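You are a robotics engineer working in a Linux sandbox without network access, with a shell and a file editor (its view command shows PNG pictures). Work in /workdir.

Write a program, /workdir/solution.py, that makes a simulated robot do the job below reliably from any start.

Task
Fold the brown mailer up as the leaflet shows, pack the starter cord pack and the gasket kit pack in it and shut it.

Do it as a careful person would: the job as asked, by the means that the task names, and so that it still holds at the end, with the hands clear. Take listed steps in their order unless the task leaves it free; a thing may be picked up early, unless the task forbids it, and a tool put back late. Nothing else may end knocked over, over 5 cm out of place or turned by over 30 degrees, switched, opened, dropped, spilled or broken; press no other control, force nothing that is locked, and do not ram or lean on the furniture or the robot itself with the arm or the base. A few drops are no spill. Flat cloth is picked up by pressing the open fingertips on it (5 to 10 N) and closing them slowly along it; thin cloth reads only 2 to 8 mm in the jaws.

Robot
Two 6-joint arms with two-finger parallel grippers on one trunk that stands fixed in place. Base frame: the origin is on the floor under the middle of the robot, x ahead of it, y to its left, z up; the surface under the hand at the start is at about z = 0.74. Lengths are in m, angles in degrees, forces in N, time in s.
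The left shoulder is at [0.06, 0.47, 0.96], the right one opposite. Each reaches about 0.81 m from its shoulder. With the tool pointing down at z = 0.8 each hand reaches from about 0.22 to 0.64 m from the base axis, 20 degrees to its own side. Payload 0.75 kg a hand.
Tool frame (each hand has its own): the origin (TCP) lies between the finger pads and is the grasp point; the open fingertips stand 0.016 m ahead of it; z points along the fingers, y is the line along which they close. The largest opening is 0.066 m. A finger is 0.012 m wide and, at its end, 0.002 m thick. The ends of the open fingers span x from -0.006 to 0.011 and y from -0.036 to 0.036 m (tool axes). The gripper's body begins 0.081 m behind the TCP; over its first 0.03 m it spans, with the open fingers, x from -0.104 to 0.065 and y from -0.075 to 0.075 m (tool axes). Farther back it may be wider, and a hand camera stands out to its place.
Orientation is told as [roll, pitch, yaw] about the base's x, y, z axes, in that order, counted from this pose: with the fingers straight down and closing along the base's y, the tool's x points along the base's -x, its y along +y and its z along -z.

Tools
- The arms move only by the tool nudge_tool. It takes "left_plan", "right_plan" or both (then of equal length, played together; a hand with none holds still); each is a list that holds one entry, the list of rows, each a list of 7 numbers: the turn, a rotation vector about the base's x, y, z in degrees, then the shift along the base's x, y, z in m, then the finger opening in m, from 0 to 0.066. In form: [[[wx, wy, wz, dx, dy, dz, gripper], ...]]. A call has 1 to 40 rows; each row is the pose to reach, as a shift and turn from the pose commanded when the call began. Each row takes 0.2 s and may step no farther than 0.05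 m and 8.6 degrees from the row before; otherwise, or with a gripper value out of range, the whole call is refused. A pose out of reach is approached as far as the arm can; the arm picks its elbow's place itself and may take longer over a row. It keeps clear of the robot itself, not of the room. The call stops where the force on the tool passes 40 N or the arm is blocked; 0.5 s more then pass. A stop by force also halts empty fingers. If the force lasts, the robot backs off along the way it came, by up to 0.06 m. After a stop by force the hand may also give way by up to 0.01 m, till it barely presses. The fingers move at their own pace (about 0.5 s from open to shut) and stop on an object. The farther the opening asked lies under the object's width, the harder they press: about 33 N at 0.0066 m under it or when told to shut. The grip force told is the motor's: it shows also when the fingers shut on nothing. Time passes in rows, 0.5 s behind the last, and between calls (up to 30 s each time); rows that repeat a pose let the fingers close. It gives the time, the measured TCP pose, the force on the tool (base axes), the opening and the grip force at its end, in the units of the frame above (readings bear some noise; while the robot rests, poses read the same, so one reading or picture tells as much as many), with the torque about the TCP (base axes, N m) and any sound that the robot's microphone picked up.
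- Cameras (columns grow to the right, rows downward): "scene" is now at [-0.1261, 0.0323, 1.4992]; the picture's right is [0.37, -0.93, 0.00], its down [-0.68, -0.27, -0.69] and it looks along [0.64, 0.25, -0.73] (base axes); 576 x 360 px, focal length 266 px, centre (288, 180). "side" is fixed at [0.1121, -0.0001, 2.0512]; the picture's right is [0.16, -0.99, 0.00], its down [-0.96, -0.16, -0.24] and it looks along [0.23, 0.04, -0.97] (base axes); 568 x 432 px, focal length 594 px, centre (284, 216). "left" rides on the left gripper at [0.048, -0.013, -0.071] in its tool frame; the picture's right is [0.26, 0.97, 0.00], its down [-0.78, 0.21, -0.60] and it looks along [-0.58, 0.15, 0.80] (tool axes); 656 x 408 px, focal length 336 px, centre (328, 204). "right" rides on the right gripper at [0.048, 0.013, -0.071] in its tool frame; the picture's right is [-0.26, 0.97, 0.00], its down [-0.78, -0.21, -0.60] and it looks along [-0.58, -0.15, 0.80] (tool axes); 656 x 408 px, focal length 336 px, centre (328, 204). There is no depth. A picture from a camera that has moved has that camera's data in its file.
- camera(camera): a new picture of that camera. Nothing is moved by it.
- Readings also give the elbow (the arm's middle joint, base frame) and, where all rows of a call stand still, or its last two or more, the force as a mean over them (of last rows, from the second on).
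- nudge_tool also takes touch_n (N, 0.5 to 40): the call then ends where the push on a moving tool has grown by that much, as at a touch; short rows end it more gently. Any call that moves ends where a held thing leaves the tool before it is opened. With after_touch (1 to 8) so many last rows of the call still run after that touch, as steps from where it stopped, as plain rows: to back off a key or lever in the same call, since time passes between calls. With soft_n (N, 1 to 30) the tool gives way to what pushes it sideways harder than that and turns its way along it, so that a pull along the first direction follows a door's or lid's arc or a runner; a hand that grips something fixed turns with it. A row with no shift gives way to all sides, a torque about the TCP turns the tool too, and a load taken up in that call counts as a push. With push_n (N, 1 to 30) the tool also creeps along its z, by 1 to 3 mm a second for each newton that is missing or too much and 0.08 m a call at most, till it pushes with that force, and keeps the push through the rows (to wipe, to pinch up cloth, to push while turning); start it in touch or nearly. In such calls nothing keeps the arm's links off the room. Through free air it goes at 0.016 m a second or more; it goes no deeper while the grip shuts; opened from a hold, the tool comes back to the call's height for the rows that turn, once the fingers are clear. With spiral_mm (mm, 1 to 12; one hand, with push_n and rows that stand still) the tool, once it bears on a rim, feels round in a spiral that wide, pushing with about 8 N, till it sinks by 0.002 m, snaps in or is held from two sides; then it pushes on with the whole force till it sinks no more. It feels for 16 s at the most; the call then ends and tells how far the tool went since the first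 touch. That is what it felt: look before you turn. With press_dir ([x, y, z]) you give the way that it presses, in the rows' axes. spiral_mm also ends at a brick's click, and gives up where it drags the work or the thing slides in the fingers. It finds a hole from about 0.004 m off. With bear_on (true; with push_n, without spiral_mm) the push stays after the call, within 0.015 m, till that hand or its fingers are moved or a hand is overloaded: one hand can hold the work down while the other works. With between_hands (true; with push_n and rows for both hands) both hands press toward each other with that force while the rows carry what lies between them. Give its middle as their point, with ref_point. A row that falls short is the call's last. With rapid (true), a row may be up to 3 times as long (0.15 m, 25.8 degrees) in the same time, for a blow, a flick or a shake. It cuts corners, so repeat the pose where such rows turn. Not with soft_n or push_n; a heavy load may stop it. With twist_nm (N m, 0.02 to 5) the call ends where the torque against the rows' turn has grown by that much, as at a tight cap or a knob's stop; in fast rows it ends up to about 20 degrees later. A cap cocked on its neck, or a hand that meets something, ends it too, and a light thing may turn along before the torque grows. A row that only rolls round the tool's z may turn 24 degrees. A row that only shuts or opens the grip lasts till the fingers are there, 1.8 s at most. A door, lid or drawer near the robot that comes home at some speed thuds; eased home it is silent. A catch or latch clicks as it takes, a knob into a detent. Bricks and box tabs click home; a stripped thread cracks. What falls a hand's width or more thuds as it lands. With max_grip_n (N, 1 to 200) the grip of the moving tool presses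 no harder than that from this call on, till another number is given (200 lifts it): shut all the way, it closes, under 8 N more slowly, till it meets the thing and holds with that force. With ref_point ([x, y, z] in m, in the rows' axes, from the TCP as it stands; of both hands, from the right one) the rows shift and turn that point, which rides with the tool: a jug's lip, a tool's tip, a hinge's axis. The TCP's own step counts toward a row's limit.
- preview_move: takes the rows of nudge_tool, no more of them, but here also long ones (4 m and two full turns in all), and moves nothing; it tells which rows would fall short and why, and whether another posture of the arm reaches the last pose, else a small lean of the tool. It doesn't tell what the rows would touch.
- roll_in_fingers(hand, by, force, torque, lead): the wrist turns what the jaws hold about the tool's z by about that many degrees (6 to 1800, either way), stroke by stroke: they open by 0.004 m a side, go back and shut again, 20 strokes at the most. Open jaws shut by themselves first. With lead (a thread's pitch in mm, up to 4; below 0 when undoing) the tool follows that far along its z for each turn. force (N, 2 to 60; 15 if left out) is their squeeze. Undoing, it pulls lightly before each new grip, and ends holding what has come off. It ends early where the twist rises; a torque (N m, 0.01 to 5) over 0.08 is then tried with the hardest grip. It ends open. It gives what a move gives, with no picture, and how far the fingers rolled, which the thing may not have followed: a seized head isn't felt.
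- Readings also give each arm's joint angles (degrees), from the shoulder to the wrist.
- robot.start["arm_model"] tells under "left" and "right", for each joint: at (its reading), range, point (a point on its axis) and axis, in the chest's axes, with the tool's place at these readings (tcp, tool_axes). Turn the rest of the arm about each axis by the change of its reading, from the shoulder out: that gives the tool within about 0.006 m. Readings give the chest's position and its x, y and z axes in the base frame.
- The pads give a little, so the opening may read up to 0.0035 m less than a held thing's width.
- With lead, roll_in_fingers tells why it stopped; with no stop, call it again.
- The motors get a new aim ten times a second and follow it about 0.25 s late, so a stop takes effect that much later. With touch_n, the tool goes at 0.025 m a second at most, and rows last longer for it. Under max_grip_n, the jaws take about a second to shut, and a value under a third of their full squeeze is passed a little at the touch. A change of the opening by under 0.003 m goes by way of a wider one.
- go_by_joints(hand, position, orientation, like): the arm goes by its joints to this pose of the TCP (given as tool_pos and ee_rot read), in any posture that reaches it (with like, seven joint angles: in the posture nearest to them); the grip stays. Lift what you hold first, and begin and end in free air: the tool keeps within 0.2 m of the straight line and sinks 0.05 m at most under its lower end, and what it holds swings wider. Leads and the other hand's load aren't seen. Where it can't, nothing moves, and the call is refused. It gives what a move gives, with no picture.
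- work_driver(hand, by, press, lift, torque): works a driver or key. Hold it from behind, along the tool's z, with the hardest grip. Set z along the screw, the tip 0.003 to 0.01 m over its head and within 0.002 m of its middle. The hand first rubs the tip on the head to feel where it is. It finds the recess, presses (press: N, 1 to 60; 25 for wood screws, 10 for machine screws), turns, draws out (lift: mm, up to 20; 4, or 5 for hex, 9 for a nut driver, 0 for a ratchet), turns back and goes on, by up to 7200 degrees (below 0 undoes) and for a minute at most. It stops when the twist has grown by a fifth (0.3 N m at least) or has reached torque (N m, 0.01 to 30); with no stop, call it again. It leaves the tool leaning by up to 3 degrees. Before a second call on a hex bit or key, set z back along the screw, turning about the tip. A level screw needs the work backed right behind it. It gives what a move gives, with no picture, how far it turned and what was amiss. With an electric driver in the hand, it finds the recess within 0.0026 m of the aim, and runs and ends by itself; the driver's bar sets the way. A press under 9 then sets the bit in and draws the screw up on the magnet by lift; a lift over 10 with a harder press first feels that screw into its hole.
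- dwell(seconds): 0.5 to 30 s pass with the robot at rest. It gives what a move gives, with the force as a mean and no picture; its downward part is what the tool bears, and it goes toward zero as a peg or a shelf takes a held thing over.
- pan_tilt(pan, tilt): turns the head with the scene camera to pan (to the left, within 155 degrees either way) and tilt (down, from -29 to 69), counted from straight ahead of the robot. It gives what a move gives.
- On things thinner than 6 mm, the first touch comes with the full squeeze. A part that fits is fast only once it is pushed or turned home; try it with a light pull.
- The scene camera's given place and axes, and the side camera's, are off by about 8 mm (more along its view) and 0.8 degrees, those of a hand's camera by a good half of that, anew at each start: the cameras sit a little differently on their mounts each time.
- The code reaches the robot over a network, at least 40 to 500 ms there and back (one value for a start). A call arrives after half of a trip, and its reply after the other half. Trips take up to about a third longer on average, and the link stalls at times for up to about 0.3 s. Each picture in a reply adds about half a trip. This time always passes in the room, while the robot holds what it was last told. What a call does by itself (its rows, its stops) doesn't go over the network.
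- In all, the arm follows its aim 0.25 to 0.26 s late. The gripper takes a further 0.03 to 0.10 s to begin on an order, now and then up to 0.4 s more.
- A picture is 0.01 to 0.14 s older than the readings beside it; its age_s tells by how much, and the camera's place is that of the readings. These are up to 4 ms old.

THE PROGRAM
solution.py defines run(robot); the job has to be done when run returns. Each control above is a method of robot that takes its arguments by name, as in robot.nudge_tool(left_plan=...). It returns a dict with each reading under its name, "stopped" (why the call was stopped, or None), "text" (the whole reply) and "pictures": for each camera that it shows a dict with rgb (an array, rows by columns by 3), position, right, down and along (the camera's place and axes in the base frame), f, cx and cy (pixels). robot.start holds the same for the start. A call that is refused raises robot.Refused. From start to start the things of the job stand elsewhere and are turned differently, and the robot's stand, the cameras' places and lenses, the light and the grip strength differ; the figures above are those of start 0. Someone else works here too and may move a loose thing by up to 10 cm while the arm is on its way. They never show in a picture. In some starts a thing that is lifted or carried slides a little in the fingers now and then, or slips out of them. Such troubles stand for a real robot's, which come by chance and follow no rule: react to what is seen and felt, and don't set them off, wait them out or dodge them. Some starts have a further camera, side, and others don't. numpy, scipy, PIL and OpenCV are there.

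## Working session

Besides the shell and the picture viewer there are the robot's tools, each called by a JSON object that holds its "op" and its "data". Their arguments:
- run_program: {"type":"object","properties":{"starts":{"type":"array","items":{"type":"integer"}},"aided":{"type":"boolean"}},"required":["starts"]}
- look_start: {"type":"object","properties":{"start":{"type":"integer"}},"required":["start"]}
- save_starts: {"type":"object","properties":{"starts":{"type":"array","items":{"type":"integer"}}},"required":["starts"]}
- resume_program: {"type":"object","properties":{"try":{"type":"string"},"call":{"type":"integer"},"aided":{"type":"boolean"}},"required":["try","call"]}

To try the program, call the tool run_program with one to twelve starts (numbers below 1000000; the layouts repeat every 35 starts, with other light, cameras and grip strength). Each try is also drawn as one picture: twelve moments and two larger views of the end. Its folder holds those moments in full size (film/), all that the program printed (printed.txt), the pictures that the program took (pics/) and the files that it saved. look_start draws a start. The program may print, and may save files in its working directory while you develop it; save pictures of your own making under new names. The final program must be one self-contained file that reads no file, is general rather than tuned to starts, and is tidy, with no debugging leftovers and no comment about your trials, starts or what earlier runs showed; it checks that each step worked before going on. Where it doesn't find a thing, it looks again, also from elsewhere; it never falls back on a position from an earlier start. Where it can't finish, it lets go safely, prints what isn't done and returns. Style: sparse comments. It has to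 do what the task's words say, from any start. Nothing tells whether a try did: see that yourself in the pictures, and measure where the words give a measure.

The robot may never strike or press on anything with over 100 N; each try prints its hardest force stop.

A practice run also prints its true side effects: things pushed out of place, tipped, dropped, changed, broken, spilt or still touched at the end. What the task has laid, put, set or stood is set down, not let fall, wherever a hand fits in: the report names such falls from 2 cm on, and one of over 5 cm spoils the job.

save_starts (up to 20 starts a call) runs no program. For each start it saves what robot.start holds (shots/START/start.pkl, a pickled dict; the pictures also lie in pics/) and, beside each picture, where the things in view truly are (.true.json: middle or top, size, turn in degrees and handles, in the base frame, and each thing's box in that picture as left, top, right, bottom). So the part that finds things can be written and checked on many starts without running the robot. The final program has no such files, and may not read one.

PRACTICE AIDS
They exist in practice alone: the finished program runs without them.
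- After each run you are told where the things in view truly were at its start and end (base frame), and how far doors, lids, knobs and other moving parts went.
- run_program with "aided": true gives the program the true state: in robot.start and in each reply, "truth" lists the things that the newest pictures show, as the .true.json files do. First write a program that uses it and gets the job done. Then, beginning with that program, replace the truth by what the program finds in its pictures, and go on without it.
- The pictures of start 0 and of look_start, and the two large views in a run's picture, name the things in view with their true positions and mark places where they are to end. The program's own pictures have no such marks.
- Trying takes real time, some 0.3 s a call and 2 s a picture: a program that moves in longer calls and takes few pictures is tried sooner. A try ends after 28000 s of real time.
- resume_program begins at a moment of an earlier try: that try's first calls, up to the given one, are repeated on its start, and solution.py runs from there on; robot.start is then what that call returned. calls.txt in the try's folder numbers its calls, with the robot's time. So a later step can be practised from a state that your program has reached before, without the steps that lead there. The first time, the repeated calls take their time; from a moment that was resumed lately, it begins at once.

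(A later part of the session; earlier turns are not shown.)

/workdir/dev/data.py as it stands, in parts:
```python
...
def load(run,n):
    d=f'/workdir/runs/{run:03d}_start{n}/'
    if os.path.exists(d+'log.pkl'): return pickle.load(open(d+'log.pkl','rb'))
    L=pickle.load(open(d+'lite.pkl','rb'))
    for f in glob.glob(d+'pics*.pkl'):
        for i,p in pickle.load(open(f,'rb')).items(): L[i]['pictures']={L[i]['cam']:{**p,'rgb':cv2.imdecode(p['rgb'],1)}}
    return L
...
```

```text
truly, parts that move: brown mailer left lid wing turns from 90 (shut) to 0 (open) degrees: 0 at the start, -1 to 94.6 on the way, 89 at the end; brown mailer left back ear turns from 90 (shut) to 0 (open) degrees: 0 at the start, -25.7 to 155.2 on the way, 89.5 at the end; brown mailer lid turns from 90 (shut) to 0 (open) degrees: -0 at the start, -1.1 to 93.3 on the way, 93.3 at the end; brown mailer tuck flap turns from 90 (shut) to 0 (open) degrees: -0 at the start, -0 to 103.8 on the way, 86 at the end; brown mailer left wall top turns from 90 (shut) to 0 (open) degrees: 0 at the start, -1.5 to 97.7 on the way, 80 at the end; brown mailer left inner wall turns from 90 (shut) to 0 (open) degrees: 0 at the start, 0 to 110.7 on the way, 99.2 at the end; brown mailer back wall turns from 90 (shut) to 0 (open) degrees: -0 at the start, -0 to 145.9 on the way, 89.1 at the end; brown mailer left outer wall turns from 90 (shut) to 0 (open) degrees: -0 at the start, -0 to 90.4 on the way, 89.6 at the end
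The mailer is folded, packed and shut.

start 10513: the program ran to its end; ended at 1170 s after 530 calls; force stops 1, the hardest at 40 N; side effects: none; picture: runs/074_start10513/film.png
truly, at the start (base frame, m): brown mailer middle [0.344, 0.027, 0.741], turned -122.0 degrees; starter cord pack middle [0.446, 0.343, 0.749], turned 95.0 degrees; brown mailer inside top [0.348, 0.025, 0.743], turned -122.0 degrees; gasket kit pack middle [0.531, -0.332, 0.749], turned 105.0 degrees; brown mailer right lid wing middle [0.438, -0.154, 0.741], turned to 0.0 degrees (shut 90.0, open 0.0); brown mailer right back ear middle [0.357, -0.116, 0.741], turned to 0.0 degrees (shut 90.0, open 0.0); brown mailer left inner wall middle [0.447, 0.192, 0.741], turned to 0.0 degrees (shut 90.0, open 0.0); brown mailer left wall top middle [0.429, 0.163, 0.741], turned to 0.0 degrees (shut 90.0, open 0.0); brown mailer left front ear middle [0.331, 0.17, 0.741], turned to -0.0 degrees (shut 90.0, open 0.0); brown mailer left outer wall middle [0.41, 0.133, 0.741], turned to -0.0 degrees (shut 90.0, open 0.0); brown mailer right wall top middle [0.26, -0.109, 0.741], turned to 0.0 degrees (shut 90.0, open 0.0); brown mailer right inner wall middle [0.242, -0.138, 0.741], turned to 0.0 degrees (shut 90.0, open 0.0); brown mailer right outer wall middle [0.278, -0.079, 0.741], turned to -0.0 degrees (shut 90.0, open 0.0); brown mailer lid middle [0.493, -0.065, 0.741], turned to -0.0 degrees (shut 90.0, open 0.0); brown mailer back wall middle [0.419, -0.019, 0.741], turned to -0.0 degrees (shut 90.0, open 0.0); brown mailer left back ear middle [0.479, 0.079, 0.741], turned to 0.0 degrees (shut 90.0, open 0.0)
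truly, at the end (base frame, m): brown mailer middle [0.396, 0.003, 0.741], turned -87.0 degrees; starter cord pack middle [0.397, 0.039, 0.752], turned 1.0 degrees; brown mailer inside top [0.4, 0.003, 0.743], turned -87.0 degrees; gasket kit pack middle [0.402, -0.028, 0.752], turned -178.0 degrees; brown mailer left wall top middle [0.391, 0.093, 0.805], turned to 79.7 degrees (shut 90.0, open 0.0); brown mailer right wall top middle [0.401, -0.087, 0.805], turned to 80.2 degrees (shut 90.0, open 0.0); brown mailer left outer wall middle [0.391, 0.097, 0.773], turned to 89.6 degrees (shut 90.0, open 0.0); brown mailer left front ear middle [0.358, 0.092, 0.773], turned to 89.5 degrees (shut 90.0, open 0.0); brown mailer left lid wing middle [0.393, 0.086, 0.779], turned to 89.0 degrees (shut 90.0, open 0.0); brown mailer left inner wall middle [0.391, 0.09, 0.775], turned to 99.5 degrees (shut 90.0, open 0.0); brown mailer left back ear middle [0.422, 0.095, 0.771], turned to 89.5 degrees (shut 90.0, open 0.0); brown mailer right front ear middle [0.367, -0.088, 0.773], turned to 89.5 degrees (shut 90.0, open 0.0); brown mailer right outer wall middle [0.401, -0.09, 0.773], turned to 89.6 degrees (shut 90.0, open 0.0); brown mailer right lid wing middle [0.402, -0.079, 0.779], turned to 89.1 degrees (shut 90.0, open 0.0); brown mailer right inner wall middle [0.4, -0.083, 0.775], turned to 99.1 degrees (shut 90.0, open 0.0); brown mailer right back ear middle [0.432, -0.085, 0.771], turned to 89.5 degrees (shut 90.0, open 0.0)
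truly, parts that move: brown mailer right lid wing turns from 90 (shut) to 0 (open) degrees: 0 at the start, 0 to 108 on the way, 89.1 at the end; brown mailer right back ear turns from 90 (shut) to 0 (open) degrees: 0 at the start, -24.6 to 152.7 on the way, 89.5 at the end; brown mailer left inner wall turns from 90 (shut) to 0 (open) degrees: 0 at the start, -0.1 to 111.6 on the way, 99.5 at the end; brown mailer left wall top turns from 90 (shut) to 0 (open) degrees: 0 at the start, -1.2 to 96.1 on the way, 79.7 at the end; brown mailer left front ear turns from 90 (shut) to 0 (open) degrees: -0 at the start, -25.6 to 151.4 on the way, 89.5 at the end; brown mailer left outer wall turns from 90 (shut) to 0 (open) degrees: -0 at the start, -0.1 to 90.3 on the way, 89.6 at the end; brown mailer right wall top turns from 90 (shut) to 0 (open) degrees: 0 at the start, -0.1 to 96.4 on the way, 80.2 at the end; brown mailer right inner wall turns from 90 (shut) to 0 (open) degrees: 0 at the start, -0.1 to 111.6 on the way, 99.1 at the end
The mailer is folded, packed and shut.

start 10514: the program ran to its end; ended at 1320 s after 532 calls; force stops 1, the hardest at 40 N; side effects: none; picture: runs/074_start10514/film.png
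truly, at the start (base frame, m): brown mailer middle [0.347, 0.136, 0.741], turned -59.0 degrees; starter cord pack middle [0.473, 0.421, 0.749], turned 56.0 degrees; brown mailer inside top [0.35, 0.138, 0.743], turned -59.0 degrees; gasket kit pack middle [0.374, -0.292, 0.749], turned 172.0 degrees; brown mailer right front ear middle [0.331, -0.007, 0.741], turned to -0.0 degrees (shut 90.0, open 0.0); brown mailer left back ear middle [0.363, 0.279, 0.741], turned to 0.0 degrees (shut 90.0, open 0.0); brown mailer left outer wall middle [0.283, 0.244, 0.741], turned to -0.0 degrees (shut 90.0, open 0.0); brown mailer left wall top middle [0.266, 0.274, 0.741], turned to 0.0 degrees (shut 90.0, open 0.0); brown mailer back wall middle [0.423, 0.181, 0.741], turned to -0.0 degrees (shut 90.0, open 0.0); brown mailer left inner wall middle [0.248, 0.303, 0.741], turned to 0.0 degrees (shut 90.0, open 0.0); brown mailer front wall middle [0.271, 0.092, 0.741], turned to 0.0 degrees (shut 90.0, open 0.0); brown mailer left lid wing middle [0.444, 0.316, 0.741], turned to 0.0 degrees (shut 90.0, open 0.0); brown mailer right outer wall middle [0.41, 0.028, 0.741], turned to -0.0 degrees (shut 90.0, open 0.0); brown mailer left front ear middle [0.214, 0.191, 0.741], turned to -0.0 degrees (shut 90.0, open 0.0); brown mailer right wall top middle [0.428, -0.002, 0.741], turned to 0.0 degrees (shut 90.0, open 0.0); brown mailer right inner wall middle [0.445, -0.031, 0.741], turned to 0.0 degrees (shut 90.0, open 0.0)
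truly, at the end (base frame, m): brown mailer middle [0.395, 0.01, 0.741], turned -90.0 degrees; starter cord pack middle [0.399, 0.044, 0.752], turned -1.0 degrees; gasket kit pack middle [0.399, -0.022, 0.752], turned 179.0 degrees; brown mailer left wall top middle [0.395, 0.1, 0.805], turned to 79.4 degrees (shut 90.0, open 0.0); brown mailer right wall top middle [0.394, -0.081, 0.805], turned to 79.9 degrees (shut 90.0, open 0.0); brown mailer left front ear middle [0.361, 0.1, 0.773], turned to 89.5 degrees (shut 90.0, open 0.0); brown mailer left outer wall middle [0.395, 0.103, 0.773], turned to 89.6 degrees (shut 90.0, open 0.0); brown mailer left lid wing middle [0.399, 0.092, 0.779], turned to 89.0 degrees (shut 90.0, open 0.0); brown mailer left inner wall middle [0.395, 0.096, 0.775], turned to 99.8 degrees (shut 90.0, open 0.0); brown mailer left back ear middle [0.427, 0.1, 0.772], turned to 89.5 degrees (shut 90.0, open 0.0); brown mailer right front ear middle [0.36, -0.08, 0.773], turned to 89.5 degrees (shut 90.0, open 0.0); brown mailer right outer wall middle [0.394, -0.084, 0.773], turned to 89.6 degrees (shut 90.0, open 0.0); brown mailer right lid wing middle [0.398, -0.073, 0.779], turned to 89.0 degrees (shut 90.0, open 0.0); brown mailer right inner wall middle [0.394, -0.077, 0.775], turned to 99.3 degrees (shut 90.0, open 0.0); brown mailer right back ear middle [0.426, -0.081, 0.772], turned to 89.5 degrees (shut 90.0, open 0.0); brown mailer lid middle [0.398, 0.01, 0.802], turned to 94.1 degrees (shut 90.0, open 0.0)
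truly, parts that move: brown mailer right front ear turns from 90 (shut) to 0 (open) degrees: -0 at the start, -25.4 to 151.1 on the way, 89.5 at the end; brown mailer left back ear turns from 90 (shut) to 0 (open) degrees: 0 at the start, -23.7 to 154.2 on the way, 89.5 at the end; brown mailer left outer wall turns from 90 (shut) to 0 (open) degrees: -0 at the start, -0 to 90.4 on the way, 89.6 at the end; brown mailer left wall top turns from 90 (shut) to 0 (open) degrees: 0 at the start, 0 to 96 on the way, 79.4 at the end; brown mailer back wall turns from 90 (shut) to 0 (open) degrees: -0 at the start, -0 to 145 on the way, 88.3 at the end; brown mailer left inner wall turns from 90 (shut) to 0 (open) degrees: 0 at the start, 0 to 111.6 on the way, 99.8 at the end; brown mailer front wall turns from 90 (shut) to 0 (open) degrees: 0 at the start, 0 to 144.9 on the way, 86 at the end; brown mailer left lid wing turns from 90 (shut) to 0 (open) degrees: 0 at the start, 0 to 100.3 on the way, 89 at the end
The mailer is folded, packed and shut.

start 10516: the program ran to its end; ended at 1390 s after 560 calls; force stops 0; side effects: none; picture: runs/074_start10516/film.png
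truly, at the start (base frame, m): brown mailer middle [0.29, 0.015, 0.741], turned -68.0 degrees; starter cord pack middle [0.433, 0.294, 0.749], turned 45.0 degrees; brown mailer inside top [0.293, 0.017, 0.743], turned -68.0 degrees; gasket kit pack middle [0.417, -0.266, 0.749], turned -83.0 degrees; brown mailer right inner wall middle [0.361, -0.165, 0.741], turned to 0.0 degrees (shut 90.0, open 0.0); brown mailer right wall top middle [0.349, -0.134, 0.741], turned to 0.0 degrees (shut 90.0, open 0.0); brown mailer right outer wall middle [0.336, -0.101, 0.741], turned to -0.0 degrees (shut 90.0, open 0.0); brown mailer left back ear middle [0.328, 0.154, 0.741], turned to 0.0 degrees (shut 90.0, open 0.0); brown mailer right back ear middle [0.413, -0.06, 0.741], turned to 0.0 degrees (shut 90.0, open 0.0); brown mailer left outer wall middle [0.244, 0.131, 0.741], turned to -0.0 degrees (shut 90.0, open 0.0); brown mailer left lid wing middle [0.413, 0.177, 0.741], turned to 0.0 degrees (shut 90.0, open 0.0); brown mailer right front ear middle [0.252, -0.124, 0.741], turned to -0.0 degrees (shut 90.0, open 0.0); brown mailer left wall top middle [0.231, 0.164, 0.741], turned to 0.0 degrees (shut 90.0, open 0.0); brown mailer back wall middle [0.372, 0.048, 0.741], turned to -0.0 degrees (shut 90.0, open 0.0); brown mailer left inner wall middle [0.218, 0.195, 0.741], turned to 0.0 degrees (shut 90.0, open 0.0); brown mailer lid middle [0.452, 0.079, 0.741], turned to -0.0 degrees (shut 90.0, open 0.0)
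truly, at the end (base frame, m): brown mailer middle [0.397, 0.002, 0.741], turned -94.0 degrees; starter cord pack middle [0.403, 0.035, 0.752], turned -3.0 degrees; brown mailer inside top [0.401, 0.001, 0.743], turned -94.0 degrees; gasket kit pack middle [0.401, -0.031, 0.752], turned -3.0 degrees; brown mailer right wall top middle [0.391, -0.088, 0.805], turned to 80.8 degrees (shut 90.0, open 0.0); brown mailer left wall top middle [0.402, 0.092, 0.805], turned to 80.7 degrees (shut 90.0, open 0.0); brown mailer left front ear middle [0.369, 0.094, 0.773], turned to 89.5 degrees (shut 90.0, open 0.0); brown mailer right outer wall middle [0.391, -0.092, 0.773], turned to 89.6 degrees (shut 90.0, open 0.0); brown mailer right front ear middle [0.358, -0.086, 0.773], turned to 89.5 degrees (shut 90.0, open 0.0); brown mailer left outer wall middle [0.403, 0.095, 0.773], turned to 89.6 degrees (shut 90.0, open 0.0); brown mailer right lid wing middle [0.394, -0.081, 0.779], turned to 89.0 degrees (shut 90.0, open 0.0); brown mailer right inner wall middle [0.391, -0.085, 0.775], turned to 98.5 degrees (shut 90.0, open 0.0); brown mailer left lid wing middle [0.404, 0.084, 0.779], turned to 89.0 degrees (shut 90.0, open 0.0); brown mailer left inner wall middle [0.402, 0.088, 0.775], turned to 98.6 degrees (shut 90.0, open 0.0); brown mailer right back ear middle [0.422, -0.09, 0.772], turned to 89.5 degrees (shut 90.0, open 0.0); brown mailer left back ear middle [0.434, 0.09, 0.772], turned to 89.5 degrees (shut 90.0, open 0.0)
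truly, parts that move: brown mailer right inner wall turns from 90 (shut) to 0 (open) degrees: 0 at the start, -0.2 to 111.3 on the way, 98.5 at the end; brown mailer right wall top turns from 90 (shut) to 0 (open) degrees: 0 at the start, -1.2 to 97.7 on the way, 80.8 at the end; brown mailer right outer wall turns from 90 (shut) to 0 (open) degrees: -0 at the start, -0.1 to 90 on the way, 89.6 at the end; brown mailer left back ear turns from 90 (shut) to 0 (open) degrees: 0 at the start, -24.9 to 154.3 on the way, 89.5 at the end; brown mailer right back ear turns from 90 (shut) to 0 (open) degrees: 0 at the start, -21.6 to 154.3 on the way, 89.5 at the end; brown mailer left outer wall turns from 90 (shut) to 0 (open) degrees: -0 at the start, -0 to 90.4 on the way, 89.6 at the end; brown mailer left lid wing turns from 90 (shut) to 0 (open) degrees: 0 at the start, -1.1 to 99.5 on the way, 89 at the end; brown mailer right front ear turns from 90 (shut) to 0 (open) degrees: -0 at the start, -25.4 to 150.8 on the way, 89.5 at the end
Trying again: the fingers missed the pack
The mailer is folded, packed and shut.

start 10518: the program ran to its end; ended at 1137 s after 547 calls; force stops 2, the hardest at 40 N; side effects: none; picture: runs/074_start10518/film.png
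truly, at the start (base frame, m): brown mailer middle [0.258, -0.01, 0.741], turned -64.0 degrees; starter cord pack middle [0.411, 0.305, 0.749], turned 67.0 degrees; brown mailer inside top [0.261, -0.009, 0.743], turned -64.0 degrees; gasket kit pack middle [0.482, -0.265, 0.749], turned 4.0 degrees; brown mailer left back ear middle [0.285, 0.131, 0.741], turned to 0.0 degrees (shut 90.0, open 0.0); brown mailer left outer wall middle [0.203, 0.102, 0.741], turned to -0.0 degrees (shut 90.0, open 0.0); brown mailer right outer wall middle [0.312, -0.123, 0.741], turned to -0.0 degrees (shut 90.0, open 0.0); brown mailer right front ear middle [0.23, -0.152, 0.741], turned to -0.0 degrees (shut 90.0, open 0.0); brown mailer left wall top middle [0.188, 0.133, 0.741], turned to 0.0 degrees (shut 90.0, open 0.0); brown mailer back wall middle [0.337, 0.028, 0.741], turned to -0.0 degrees (shut 90.0, open 0.0); brown mailer right wall top middle [0.328, -0.154, 0.741], turned to 0.0 degrees (shut 90.0, open 0.0); brown mailer left lid wing middle [0.369, 0.161, 0.741], turned to 0.0 degrees (shut 90.0, open 0.0); brown mailer front wall middle [0.179, -0.049, 0.741], turned to 0.0 degrees (shut 90.0, open 0.0); brown mailer left inner wall middle [0.173, 0.164, 0.741], turned to 0.0 degrees (shut 90.0, open 0.0); brown mailer right inner wall middle [0.343, -0.185, 0.741], turned to 0.0 degrees (shut 90.0, open 0.0); brown mailer right back ear middle [0.386, -0.076, 0.741], turned to 0.0 degrees (shut 90.0, open 0.0)
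truly, at the end (base frame, m): brown mailer middle [0.395, 0.004, 0.741], turned -90.0 degrees; starter cord pack middle [0.397, 0.036, 0.752], turned 0.0 degrees; brown mailer inside top [0.399, 0.004, 0.743], turned -90.0 degrees; gasket kit pack middle [0.399, -0.028, 0.752], turned -1.0 degrees; brown mailer left wall top middle [0.396, 0.094, 0.805], turned to 79.9 degrees (shut 90.0, open 0.0); brown mailer right wall top middle [0.394, -0.087, 0.805], turned to 79.2 degrees (shut 90.0, open 0.0); brown mailer left front ear middle [0.362, 0.094, 0.774], turned to 89.5 degrees (shut 90.0, open 0.0); brown mailer left outer wall middle [0.396, 0.097, 0.773], turned to 89.6 degrees (shut 90.0, open 0.0); brown mailer left lid wing middle [0.399, 0.086, 0.779], turned to 89.0 degrees (shut 90.0, open 0.0); brown mailer left inner wall middle [0.396, 0.09, 0.775], turned to 99.4 degrees (shut 90.0, open 0.0); brown mailer right front ear middle [0.36, -0.086, 0.774], turned to 89.5 degrees (shut 90.0, open 0.0); brown mailer right outer wall middle [0.394, -0.09, 0.773], turned to 89.6 degrees (shut 90.0, open 0.0); brown mailer left back ear middle [0.428, 0.094, 0.772], turned to 89.5 degrees (shut 90.0, open 0.0); brown mailer right lid wing middle [0.398, -0.079, 0.779], turned to 89.0 degrees (shut 90.0, open 0.0); brown mailer right inner wall middle [0.394, -0.083, 0.775], turned to 100.1 degrees (shut 90.0, open 0.0); brown mailer right back ear middle [0.426, -0.087, 0.772], turned to 89.5 degrees (shut 90.0, open 0.0)
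truly, parts that move: brown mailer left back ear turns from 90 (shut) to 0 (open) degrees: 0 at the start, -20.5 to 155.9 on the way, 89.5 at the end; brown mailer left outer wall turns from 90 (shut) to 0 (open) degrees: -0 at the start, -0 to 90.4 on the way, 89.6 at the end; brown mailer right outer wall turns from 90 (shut) to 0 (open) degrees: -0 at the start, -0 to 90.3 on the way, 89.6 at the end; brown mailer right front ear turns from 90 (shut) to 0 (open) degrees: -0 at the start, -24 to 150.5 on the way, 89.5 at the end; brown mailer left wall top turns from 90 (shut) to 0 (open) degrees: 0 at the start, 0 to 91.1 on the way, 79.9 at the end; brown mailer back wall turns from 90 (shut) to 0 (open) degrees: -0 at the start, -0.2 to 143.5 on the way, 88.8 at the end; brown mailer right wall top turns from 90 (shut) to 0 (open) degrees: 0 at the start, -0.1 to 90.4 on the way, 79.2 at the end; brown mailer left lid wing turns from 90 (shut) to 0 (open) degrees: 0 at the start, -0.9 to 95.7 on the way, 89 at the end
Trying again: the right hand was stopped
The mailer is folded, packed and shut.
```

View /workdir/runs/074_start10503/film.png

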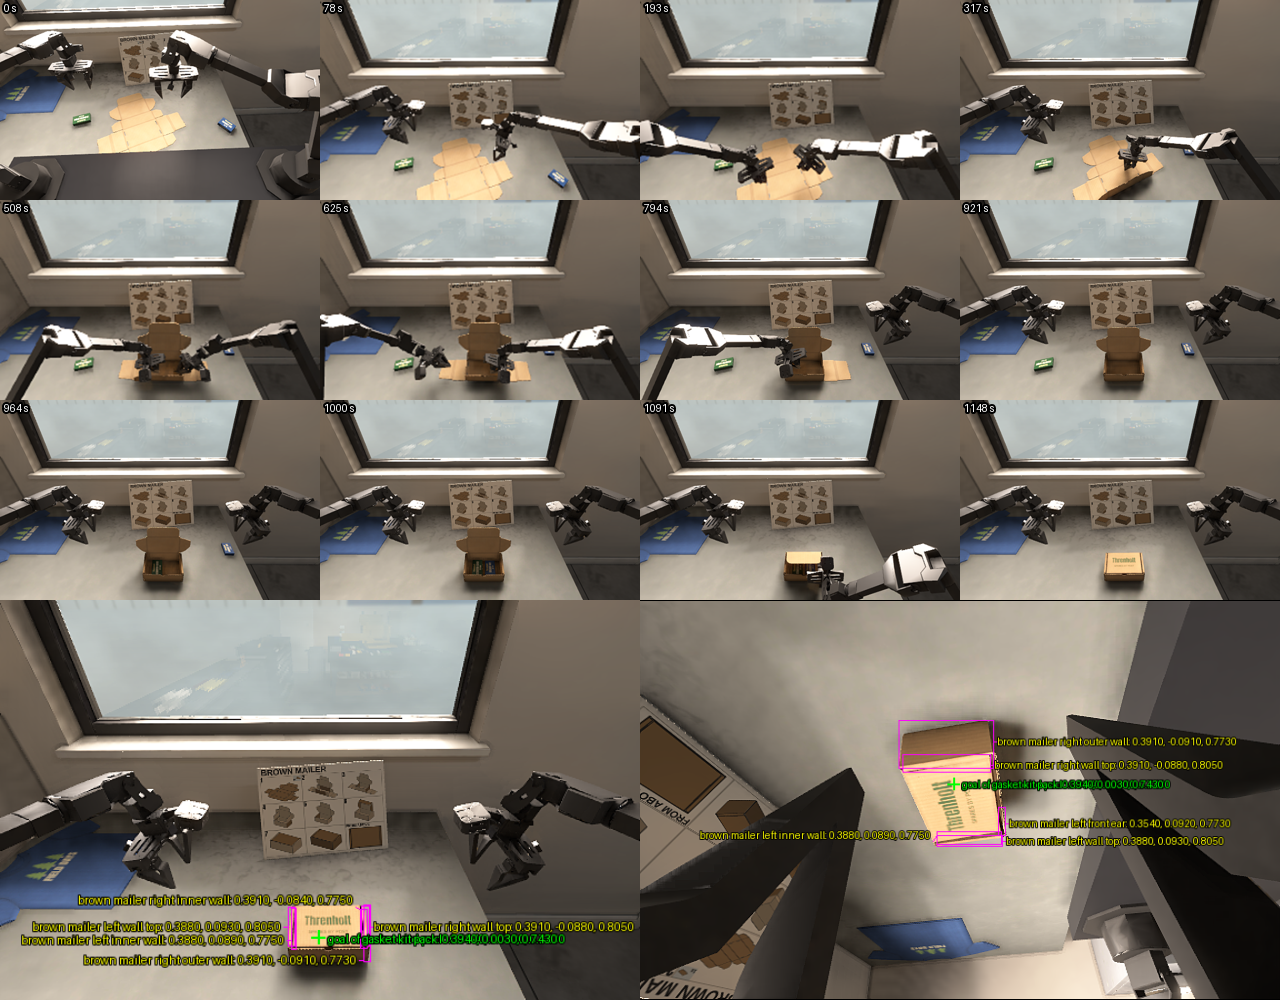

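```bash
cd /workdir/runs; ls 074_start10503 074_start10503/film; ls 074_start10503/pics | tail -8; du -sh /workdir/runs; df -h /workdir | tail -1
```

```text
074_start10503:
calls.txt
film
film.png
pics
printed.txt
solution.py

074_start10503/film:
00_0s.png
01_78s.png
02_193s.png
03_317s.png
04_508s.png
05_625s.png
06_794s.png
07_921s.png
08_964s.png
09_1000s.png
10_1091s.png
11_1148s.png
531_right.json
531_right.png
548_scene.json
548_scene.png
549_left.json
549_left.png
550_right.json
550_right.png
6.8G	/workdir/runs
/dev/vda        252G  8.3G   73G  11% /
```

```bash
cd /workdir/dev; cat > ends.py <<'E'
import sys,glob,cv2,numpy as np,json
tiles=[]
for d in sorted(glob.glob(f'/workdir/runs/{sys.argv[1]}_*')):
    row=[]
    for cam,half in (('scene',45),('left',85)):
        f=sorted(glob.glob(f'{d}/pics/*_{cam}.png'))[-1]; im=cv2.imread(f); j=json.load(open(f[:-3]+'json'))
        P=np.array([0.392,0.003,0.78])-j['position']; z=P@j['along']
        u,v=int(j['cx']+j['f']*(P@j['right'])/z),int(j['cy']+j['f']*(P@j['down'])/z)
        im=cv2.copyMakeBorder(im,100,100,100,100,0)[v+100-half:v+100+half,u+100-half:u+100+half]
        row.append(cv2.resize(im,(230,230),interpolation=cv2.INTER_CUBIC))
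    t=np.hstack(row); cv2.putText(t,d.split('start')[1],(4,18),0,.6,(0,255,255),2); tiles.append(t)
while len(tiles)%3: tiles.append(0*tiles[0])
cv2.imwrite('/tmp/ends.png',np.vstack([np.hstack(tiles[i:i+3]) for i in range(0,len(tiles),3)]))
E
cat ../runs/074_start10503/pics/548_scene.json | head -c 600; echo; python3 ends.py 074; head -5 ../runs/074_start10503/calls.txt | cut -c1-300; grep -c . ../runs/074_*/calls.txt; grep -il thud ../runs/074_*/calls.txt
```

```text
{"position": [-0.1097, -0.0002, 1.5196], "right": [-0.0016, -1.0, 0.0], "down": [-0.5589, 0.0009, -0.8292], "along": [0.8292, -0.0013, -0.5589], "f": 291.5, "cx": 288.0, "cy": 180.0, "age_s": 0.03}
1 3.3 s nudge_tool
2 4.2 s nudge_tool
3 8.4 s nudge_tool
4 9.4 s nudge_tool
5 10.8 s pan_tilt
../runs/074_start10500/calls.txt:564
../runs/074_start10501/calls.txt:536
../runs/074_start10503/calls.txt:517
../runs/074_start10505/calls.txt:537
../runs/074_start10506/calls.txt:533
../runs/074_start10508/calls.txt:544
../runs/074_start10510/calls.txt:553
../runs/074_start10512/calls.txt:513
../runs/074_start10513/calls.txt:530
../runs/074_start10514/calls.txt:532
../runs/074_start10516/calls.txt:559
../runs/074_start10518/calls.txt:547
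```

View /tmp/ends.png

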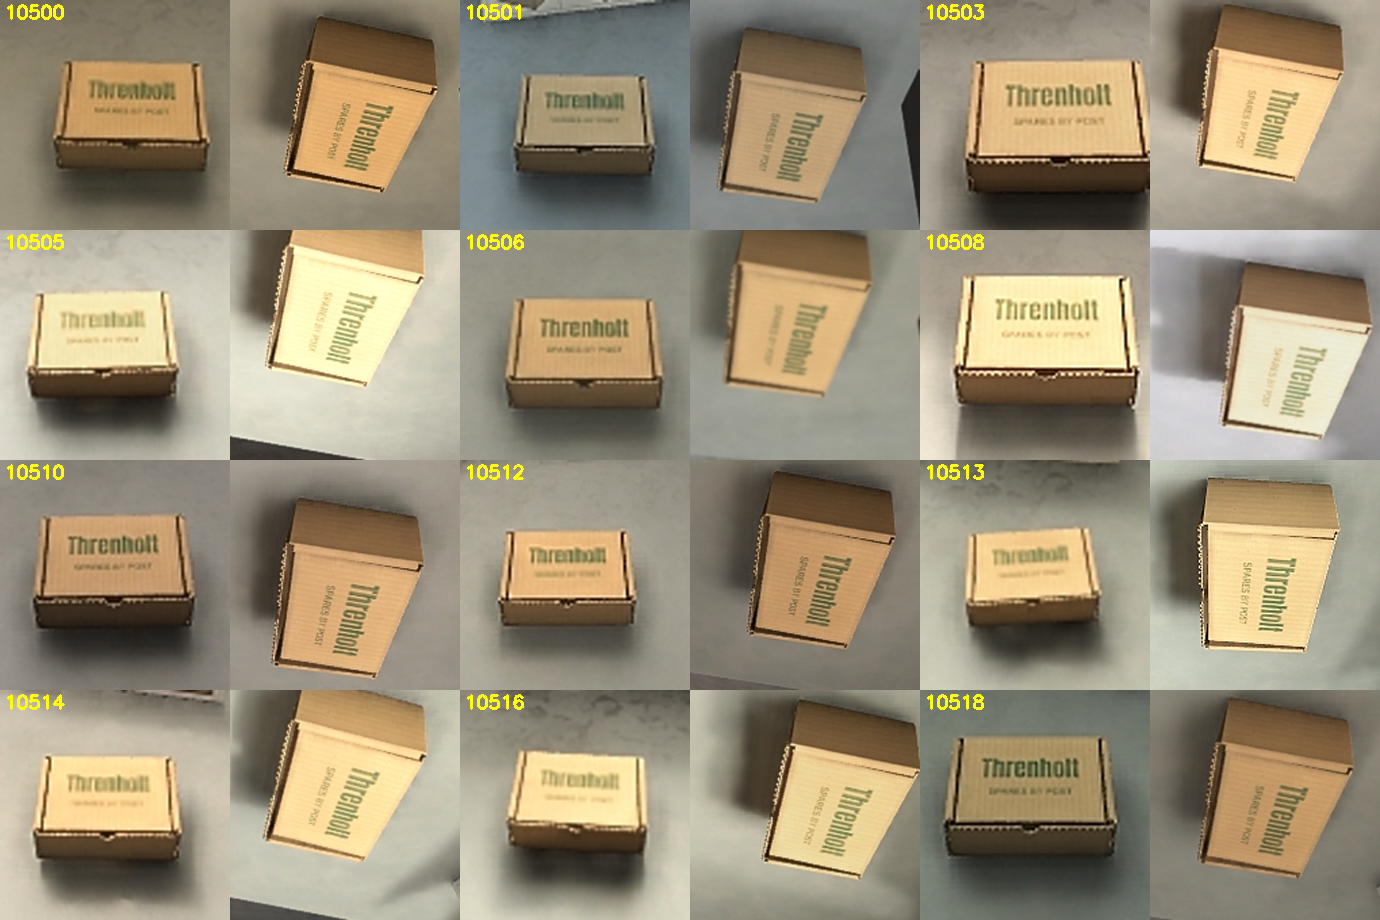

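```bash
cd /workdir/runs; ls 074_start10516/pics/*.png | sed 's/.*\///' | tr '\n' ' ' | tail -c 900; echo; ls 074_start10508/pics/*.png | sed 's/.*\///' | tr '\n' ' ' | tail -c 400
python3 - <<'E'
import glob,cv2,numpy as np
def sheet(d,idx):
    F=sorted(glob.glob(f'/workdir/runs/{d}/pics/*_scene.png')); out=[]
    for i in idx:
        im=cv2.imread(F[i])[170:360,130:450]; cv2.putText(im,d[9:]+' '+F[i].split('/')[-1][:3],(3,14),0,.45,(0,255,255),1); out.append(im)
    return out
T=sheet('074_start10508',[-7,-6,-5,-4])+sheet('074_start10516',range(-17,-5))
cv2.imwrite('/tmp/a.png',np.vstack([np.hstack(T[i:i+4]) for i in range(0,16,4)]))
E
```

```text
eft.png 399_right.png 403_scene.png 404_right.png 411_scene.png 412_right.png 420_scene.png 421_right.png 429_scene.png 430_right.png 445_scene.png 446_right.png 451_scene.png 452_left.png 453_right.png 456_scene.png 457_left.png 458_right.png 466_scene.png 467_left.png 468_right.png 470_scene.png 471_left.png 472_right.png 476_scene.png 477_left.png 478_right.png 481_scene.png 482_left.png 483_right.png 489_scene.png 490_left.png 491_right.png 499_scene.png 500_left.png 501_right.png 503_scene.png 504_left.png 505_right.png 508_scene.png 509_left.png 510_right.png 516_scene.png 517_left.png 518_right.png 526_scene.png 527_left.png 528_right.png 531_scene.png 532_left.png 533_right.png 544_scene.png 545_left.png 546_right.png 553_scene.png 554_left.png 555_right.png 569_scene.png 570_left.png 571_right.png 574_scene.png 575_left.png 576_right.png 593_scene.png 594_left.png 595_right.png 
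png 485_left.png 486_right.png 489_scene.png 490_left.png 491_right.png 497_scene.png 498_left.png 499_right.png 507_scene.png 508_left.png 509_right.png 513_scene.png 514_left.png 515_right.png 526_scene.png 527_left.png 528_right.png 534_scene.png 535_left.png 536_right.png 550_scene.png 551_left.png 552_right.png 555_scene.png 556_left.png 557_right.png 574_scene.png 575_left.png 576_right.png 
```

View /tmp/a.png

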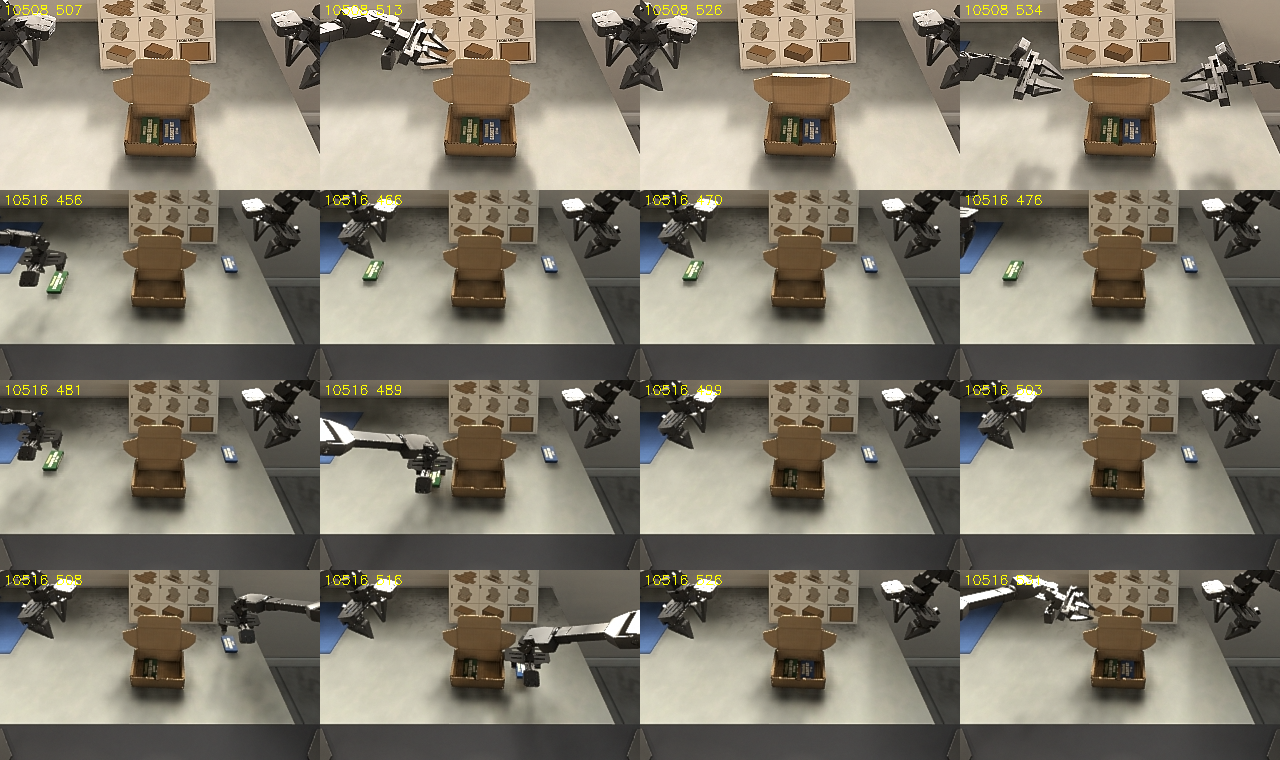

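{"op": "run_program", "data": {"starts": [10519,10520,10521,10522,10523,10524,10525,10526,10527,10528,10529,10530]}}

```text
start 10519: the program ran to its end; ended at 1344 s after 564 calls; force stops 0; side effects: none; picture: runs/075_start10519/film.png
truly, at the start (base frame, m): brown mailer middle [0.349, -0.063, 0.741], turned -99.0 degrees; starter cord pack middle [0.568, 0.306, 0.749], turned -143.0 degrees; brown mailer inside top [0.353, -0.064, 0.743], turned -99.0 degrees; gasket kit pack middle [0.433, -0.317, 0.749], turned 100.0 degrees; brown mailer left wall top middle [0.375, 0.095, 0.741], turned to 0.0 degrees (shut 90.0, open 0.0); brown mailer left inner wall middle [0.381, 0.128, 0.741], turned to 0.0 degrees (shut 90.0, open 0.0); brown mailer left outer wall middle [0.369, 0.06, 0.741], turned to -0.0 degrees (shut 90.0, open 0.0); brown mailer left front ear middle [0.282, 0.065, 0.741], turned to -0.0 degrees (shut 90.0, open 0.0); brown mailer left back ear middle [0.453, 0.036, 0.741], turned to 0.0 degrees (shut 90.0, open 0.0); brown mailer right wall top middle [0.323, -0.221, 0.741], turned to 0.0 degrees (shut 90.0, open 0.0); brown mailer right outer wall middle [0.328, -0.186, 0.741], turned to -0.0 degrees (shut 90.0, open 0.0); brown mailer right inner wall middle [0.317, -0.255, 0.741], turned to 0.0 degrees (shut 90.0, open 0.0); brown mailer right back ear middle [0.416, -0.191, 0.741], turned to 0.0 degrees (shut 90.0, open 0.0); brown mailer front wall middle [0.262, -0.049, 0.741], turned to -0.0 degrees (shut 90.0, open 0.0); brown mailer right front ear middle [0.245, -0.162, 0.741], turned to -0.0 degrees (shut 90.0, open 0.0); brown mailer back wall middle [0.436, -0.077, 0.741], turned to -0.0 degrees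 (shut 90.0, open 0.0)
truly, at the end (base frame, m): brown mailer middle [0.396, -0.001, 0.741], turned -93.0 degrees; starter cord pack middle [0.4, 0.031, 0.752], turned 177.0 degrees; brown mailer inside top [0.4, -0.001, 0.743], turned -93.0 degrees; gasket kit pack middle [0.397, -0.032, 0.752], turned 177.0 degrees; brown mailer right wall top middle [0.39, -0.091, 0.805], turned to 79.8 degrees (shut 90.0, open 0.0); brown mailer left wall top middle [0.401, 0.09, 0.805], turned to 79.7 degrees (shut 90.0, open 0.0); brown mailer left front ear middle [0.367, 0.091, 0.773], turned to 89.5 degrees (shut 90.0, open 0.0); brown mailer right outer wall middle [0.39, -0.094, 0.773], turned to 89.6 degrees (shut 90.0, open 0.0); brown mailer right front ear middle [0.357, -0.089, 0.773], turned to 89.5 degrees (shut 90.0, open 0.0); brown mailer left outer wall middle [0.401, 0.093, 0.773], turned to 89.6 degrees (shut 90.0, open 0.0); brown mailer right lid wing middle [0.393, -0.083, 0.779], turned to 89.0 degrees (shut 90.0, open 0.0); brown mailer right inner wall middle [0.391, -0.087, 0.775], turned to 99.5 degrees (shut 90.0, open 0.0); brown mailer left lid wing middle [0.402, 0.082, 0.779], turned to 89.1 degrees (shut 90.0, open 0.0); brown mailer left inner wall middle [0.4, 0.086, 0.775], turned to 99.6 degrees (shut 90.0, open 0.0); brown mailer right back ear middle [0.422, -0.092, 0.772], turned to 89.5 degrees (shut 90.0, open 0.0); brown mailer left back ear middle [0.432, 0.088, 0.772], turned to 89.5 degrees (shut 90.0, open 0.0)
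truly, parts that move: brown mailer left wall top turns from 90 (shut) to 0 (open) degrees: 0 at the start, -0.7 to 97.7 on the way, 79.7 at the end; brown mailer left inner wall turns from 90 (shut) to 0 (open) degrees: 0 at the start, -0.1 to 108.2 on the way, 99.6 at the end; brown mailer left outer wall turns from 90 (shut) to 0 (open) degrees: -0 at the start, -0 to 90.4 on the way, 89.6 at the end; brown mailer left front ear turns from 90 (shut) to 0 (open) degrees: -0 at the start, -25.3 to 152.1 on the way, 89.5 at the end; brown mailer left back ear turns from 90 (shut) to 0 (open) degrees: 0 at the start, -20.8 to 153.6 on the way, 89.5 at the end; brown mailer right wall top turns from 90 (shut) to 0 (open) degrees: 0 at the start, 0 to 96.5 on the way, 79.8 at the end; brown mailer right outer wall turns from 90 (shut) to 0 (open) degrees: -0 at the start, -0 to 90.2 on the way, 89.6 at the end; brown mailer right inner wall turns from 90 (shut) to 0 (open) degrees: 0 at the start, -0.1 to 112.9 on the way, 99.5 at the end
The mailer is folded, packed and shut.

start 10520: the program ran to its end; ended at 1157 s after 563 calls; force stops 0; side effects: none; picture: runs/075_start10520/film.png
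truly, at the start (base frame, m): brown mailer middle [0.335, 0.236, 0.741], turned -112.0 degrees; starter cord pack middle [0.507, 0.419, 0.749], turned -91.0 degrees; brown mailer inside top [0.338, 0.234, 0.743], turned -112.0 degrees; gasket kit pack middle [0.328, -0.175, 0.749], turned 166.0 degrees; brown mailer right inner wall middle [0.263, 0.056, 0.741], turned to 0.0 degrees (shut 90.0, open 0.0); brown mailer right wall top middle [0.275, 0.087, 0.741], turned to 0.0 degrees (shut 90.0, open 0.0); brown mailer right outer wall middle [0.288, 0.12, 0.741], turned to -0.0 degrees (shut 90.0, open 0.0); brown mailer right back ear middle [0.372, 0.097, 0.741], turned to 0.0 degrees (shut 90.0, open 0.0); brown mailer right front ear middle [0.212, 0.161, 0.741], turned to -0.0 degrees (shut 90.0, open 0.0); brown mailer right lid wing middle [0.458, 0.073, 0.741], turned to 0.0 degrees (shut 90.0, open 0.0); brown mailer left inner wall middle [0.406, 0.416, 0.741], turned to 0.0 degrees (shut 90.0, open 0.0); brown mailer left wall top middle [0.394, 0.384, 0.741], turned to 0.0 degrees (shut 90.0, open 0.0); brown mailer left outer wall middle [0.381, 0.352, 0.741], turned to -0.0 degrees (shut 90.0, open 0.0); brown mailer back wall middle [0.416, 0.203, 0.741], turned to -0.0 degrees (shut 90.0, open 0.0); brown mailer left back ear middle [0.458, 0.311, 0.741], turned to 0.0 degrees (shut 90.0, open 0.0); brown mailer left front ear middle [0.297, 0.375, 0.741], turned to -0.0 degrees (shut 90.0, open 0.0)
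truly, at the end (base frame, m): brown mailer middle [0.389, 0.002, 0.741], turned -91.0 degrees; starter cord pack middle [0.39, 0.034, 0.752], turned 180.0 degrees; brown mailer inside top [0.393, 0.002, 0.743], turned -91.0 degrees; gasket kit pack middle [0.393, -0.031, 0.752], turned 179.0 degrees; brown mailer left wall top middle [0.39, 0.092, 0.805], turned to 80.1 degrees (shut 90.0, open 0.0); brown mailer right wall top middle [0.388, -0.089, 0.805], turned to 79.3 degrees (shut 90.0, open 0.0); brown mailer left front ear middle [0.357, 0.092, 0.773], turned to 89.5 degrees (shut 90.0, open 0.0); brown mailer left outer wall middle [0.39, 0.095, 0.773], turned to 89.6 degrees (shut 90.0, open 0.0); brown mailer left lid wing middle [0.395, 0.084, 0.779], turned to 89.0 degrees (shut 90.0, open 0.0); brown mailer left inner wall middle [0.39, 0.088, 0.775], turned to 99.1 degrees (shut 90.0, open 0.0); brown mailer right front ear middle [0.355, -0.088, 0.773], turned to 89.5 degrees (shut 90.0, open 0.0); brown mailer right outer wall middle [0.388, -0.092, 0.773], turned to 89.6 degrees (shut 90.0, open 0.0); brown mailer left back ear middle [0.423, 0.091, 0.772], turned to 89.5 degrees (shut 90.0, open 0.0); brown mailer right lid wing middle [0.393, -0.081, 0.779], turned to 89.0 degrees (shut 90.0, open 0.0); brown mailer right inner wall middle [0.388, -0.085, 0.775], turned to 100.0 degrees (shut 90.0, open 0.0); brown mailer lid middle [0.393, 0.002, 0.802], turned to 94.3 degrees (shut 90.0, open 0.0)
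truly, parts that move: brown mailer right inner wall turns from 90 (shut) to 0 (open) degrees: 0 at the start, 0 to 111.7 on the way, 100 at the end; brown mailer right wall top turns from 90 (shut) to 0 (open) degrees: 0 at the start, 0 to 89.2 on the way, 79.3 at the end; brown mailer right outer wall turns from 90 (shut) to 0 (open) degrees: -0 at the start, -0.2 to 90 on the way, 89.6 at the end; brown mailer right back ear turns from 90 (shut) to 0 (open) degrees: 0 at the start, -22.1 to 151.7 on the way, 89.5 at the end; brown mailer right front ear turns from 90 (shut) to 0 (open) degrees: -0 at the start, -18.3 to 151.6 on the way, 89.5 at the end; brown mailer right lid wing turns from 90 (shut) to 0 (open) degrees: 0 at the start, 0 to 103.8 on the way, 89 at the end; brown mailer left inner wall turns from 90 (shut) to 0 (open) degrees: 0 at the start, -0.1 to 110 on the way, 99.1 at the end; brown mailer left wall top turns from 90 (shut) to 0 (open) degrees: 0 at the start, 0 to 93.1 on the way, 80.1 at the end
Trying again: the ear stayed flat
Trying again: the left hand was stopped
The mailer is folded, packed and shut.

start 10521: the program ran to its end; ended at 1295 s after 534 calls; force stops 0; side effects: none; picture: runs/075_start10521/film.png
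truly, at the start (base frame, m): brown mailer middle [0.323, -0.021, 0.741], turned -91.0 degrees; starter cord pack middle [0.474, 0.273, 0.749], turned 131.0 degrees; brown mailer inside top [0.327, -0.021, 0.743], turned -91.0 degrees; gasket kit pack middle [0.506, -0.216, 0.749], turned -143.0 degrees; brown mailer left inner wall middle [0.326, 0.174, 0.741], turned to 0.0 degrees (shut 90.0, open 0.0); brown mailer left wall top middle [0.326, 0.139, 0.741], turned to 0.0 degrees (shut 90.0, open 0.0); brown mailer left back ear middle [0.412, 0.093, 0.741], turned to 0.0 degrees (shut 90.0, open 0.0); brown mailer left outer wall middle [0.325, 0.104, 0.741], turned to -0.0 degrees (shut 90.0, open 0.0); brown mailer left lid wing middle [0.5, 0.082, 0.741], turned to 0.0 degrees (shut 90.0, open 0.0); brown mailer left front ear middle [0.238, 0.096, 0.741], turned to -0.0 degrees (shut 90.0, open 0.0); brown mailer back wall middle [0.411, -0.022, 0.741], turned to -0.0 degrees (shut 90.0, open 0.0); brown mailer lid middle [0.498, -0.024, 0.741], turned to -0.0 degrees (shut 90.0, open 0.0); brown mailer front wall middle [0.235, -0.019, 0.741], turned to 0.0 degrees (shut 90.0, open 0.0); brown mailer tuck flap middle [0.58, -0.025, 0.741], turned to -0.0 degrees (shut 90.0, open 0.0); brown mailer right back ear middle [0.408, -0.137, 0.741], turned to 0.0 degrees (shut 90.0, open 0.0); brown mailer right lid wing middle [0.496, -0.129, 0.741], turned to 0.0 degrees (shut 90.0, open 0.0)
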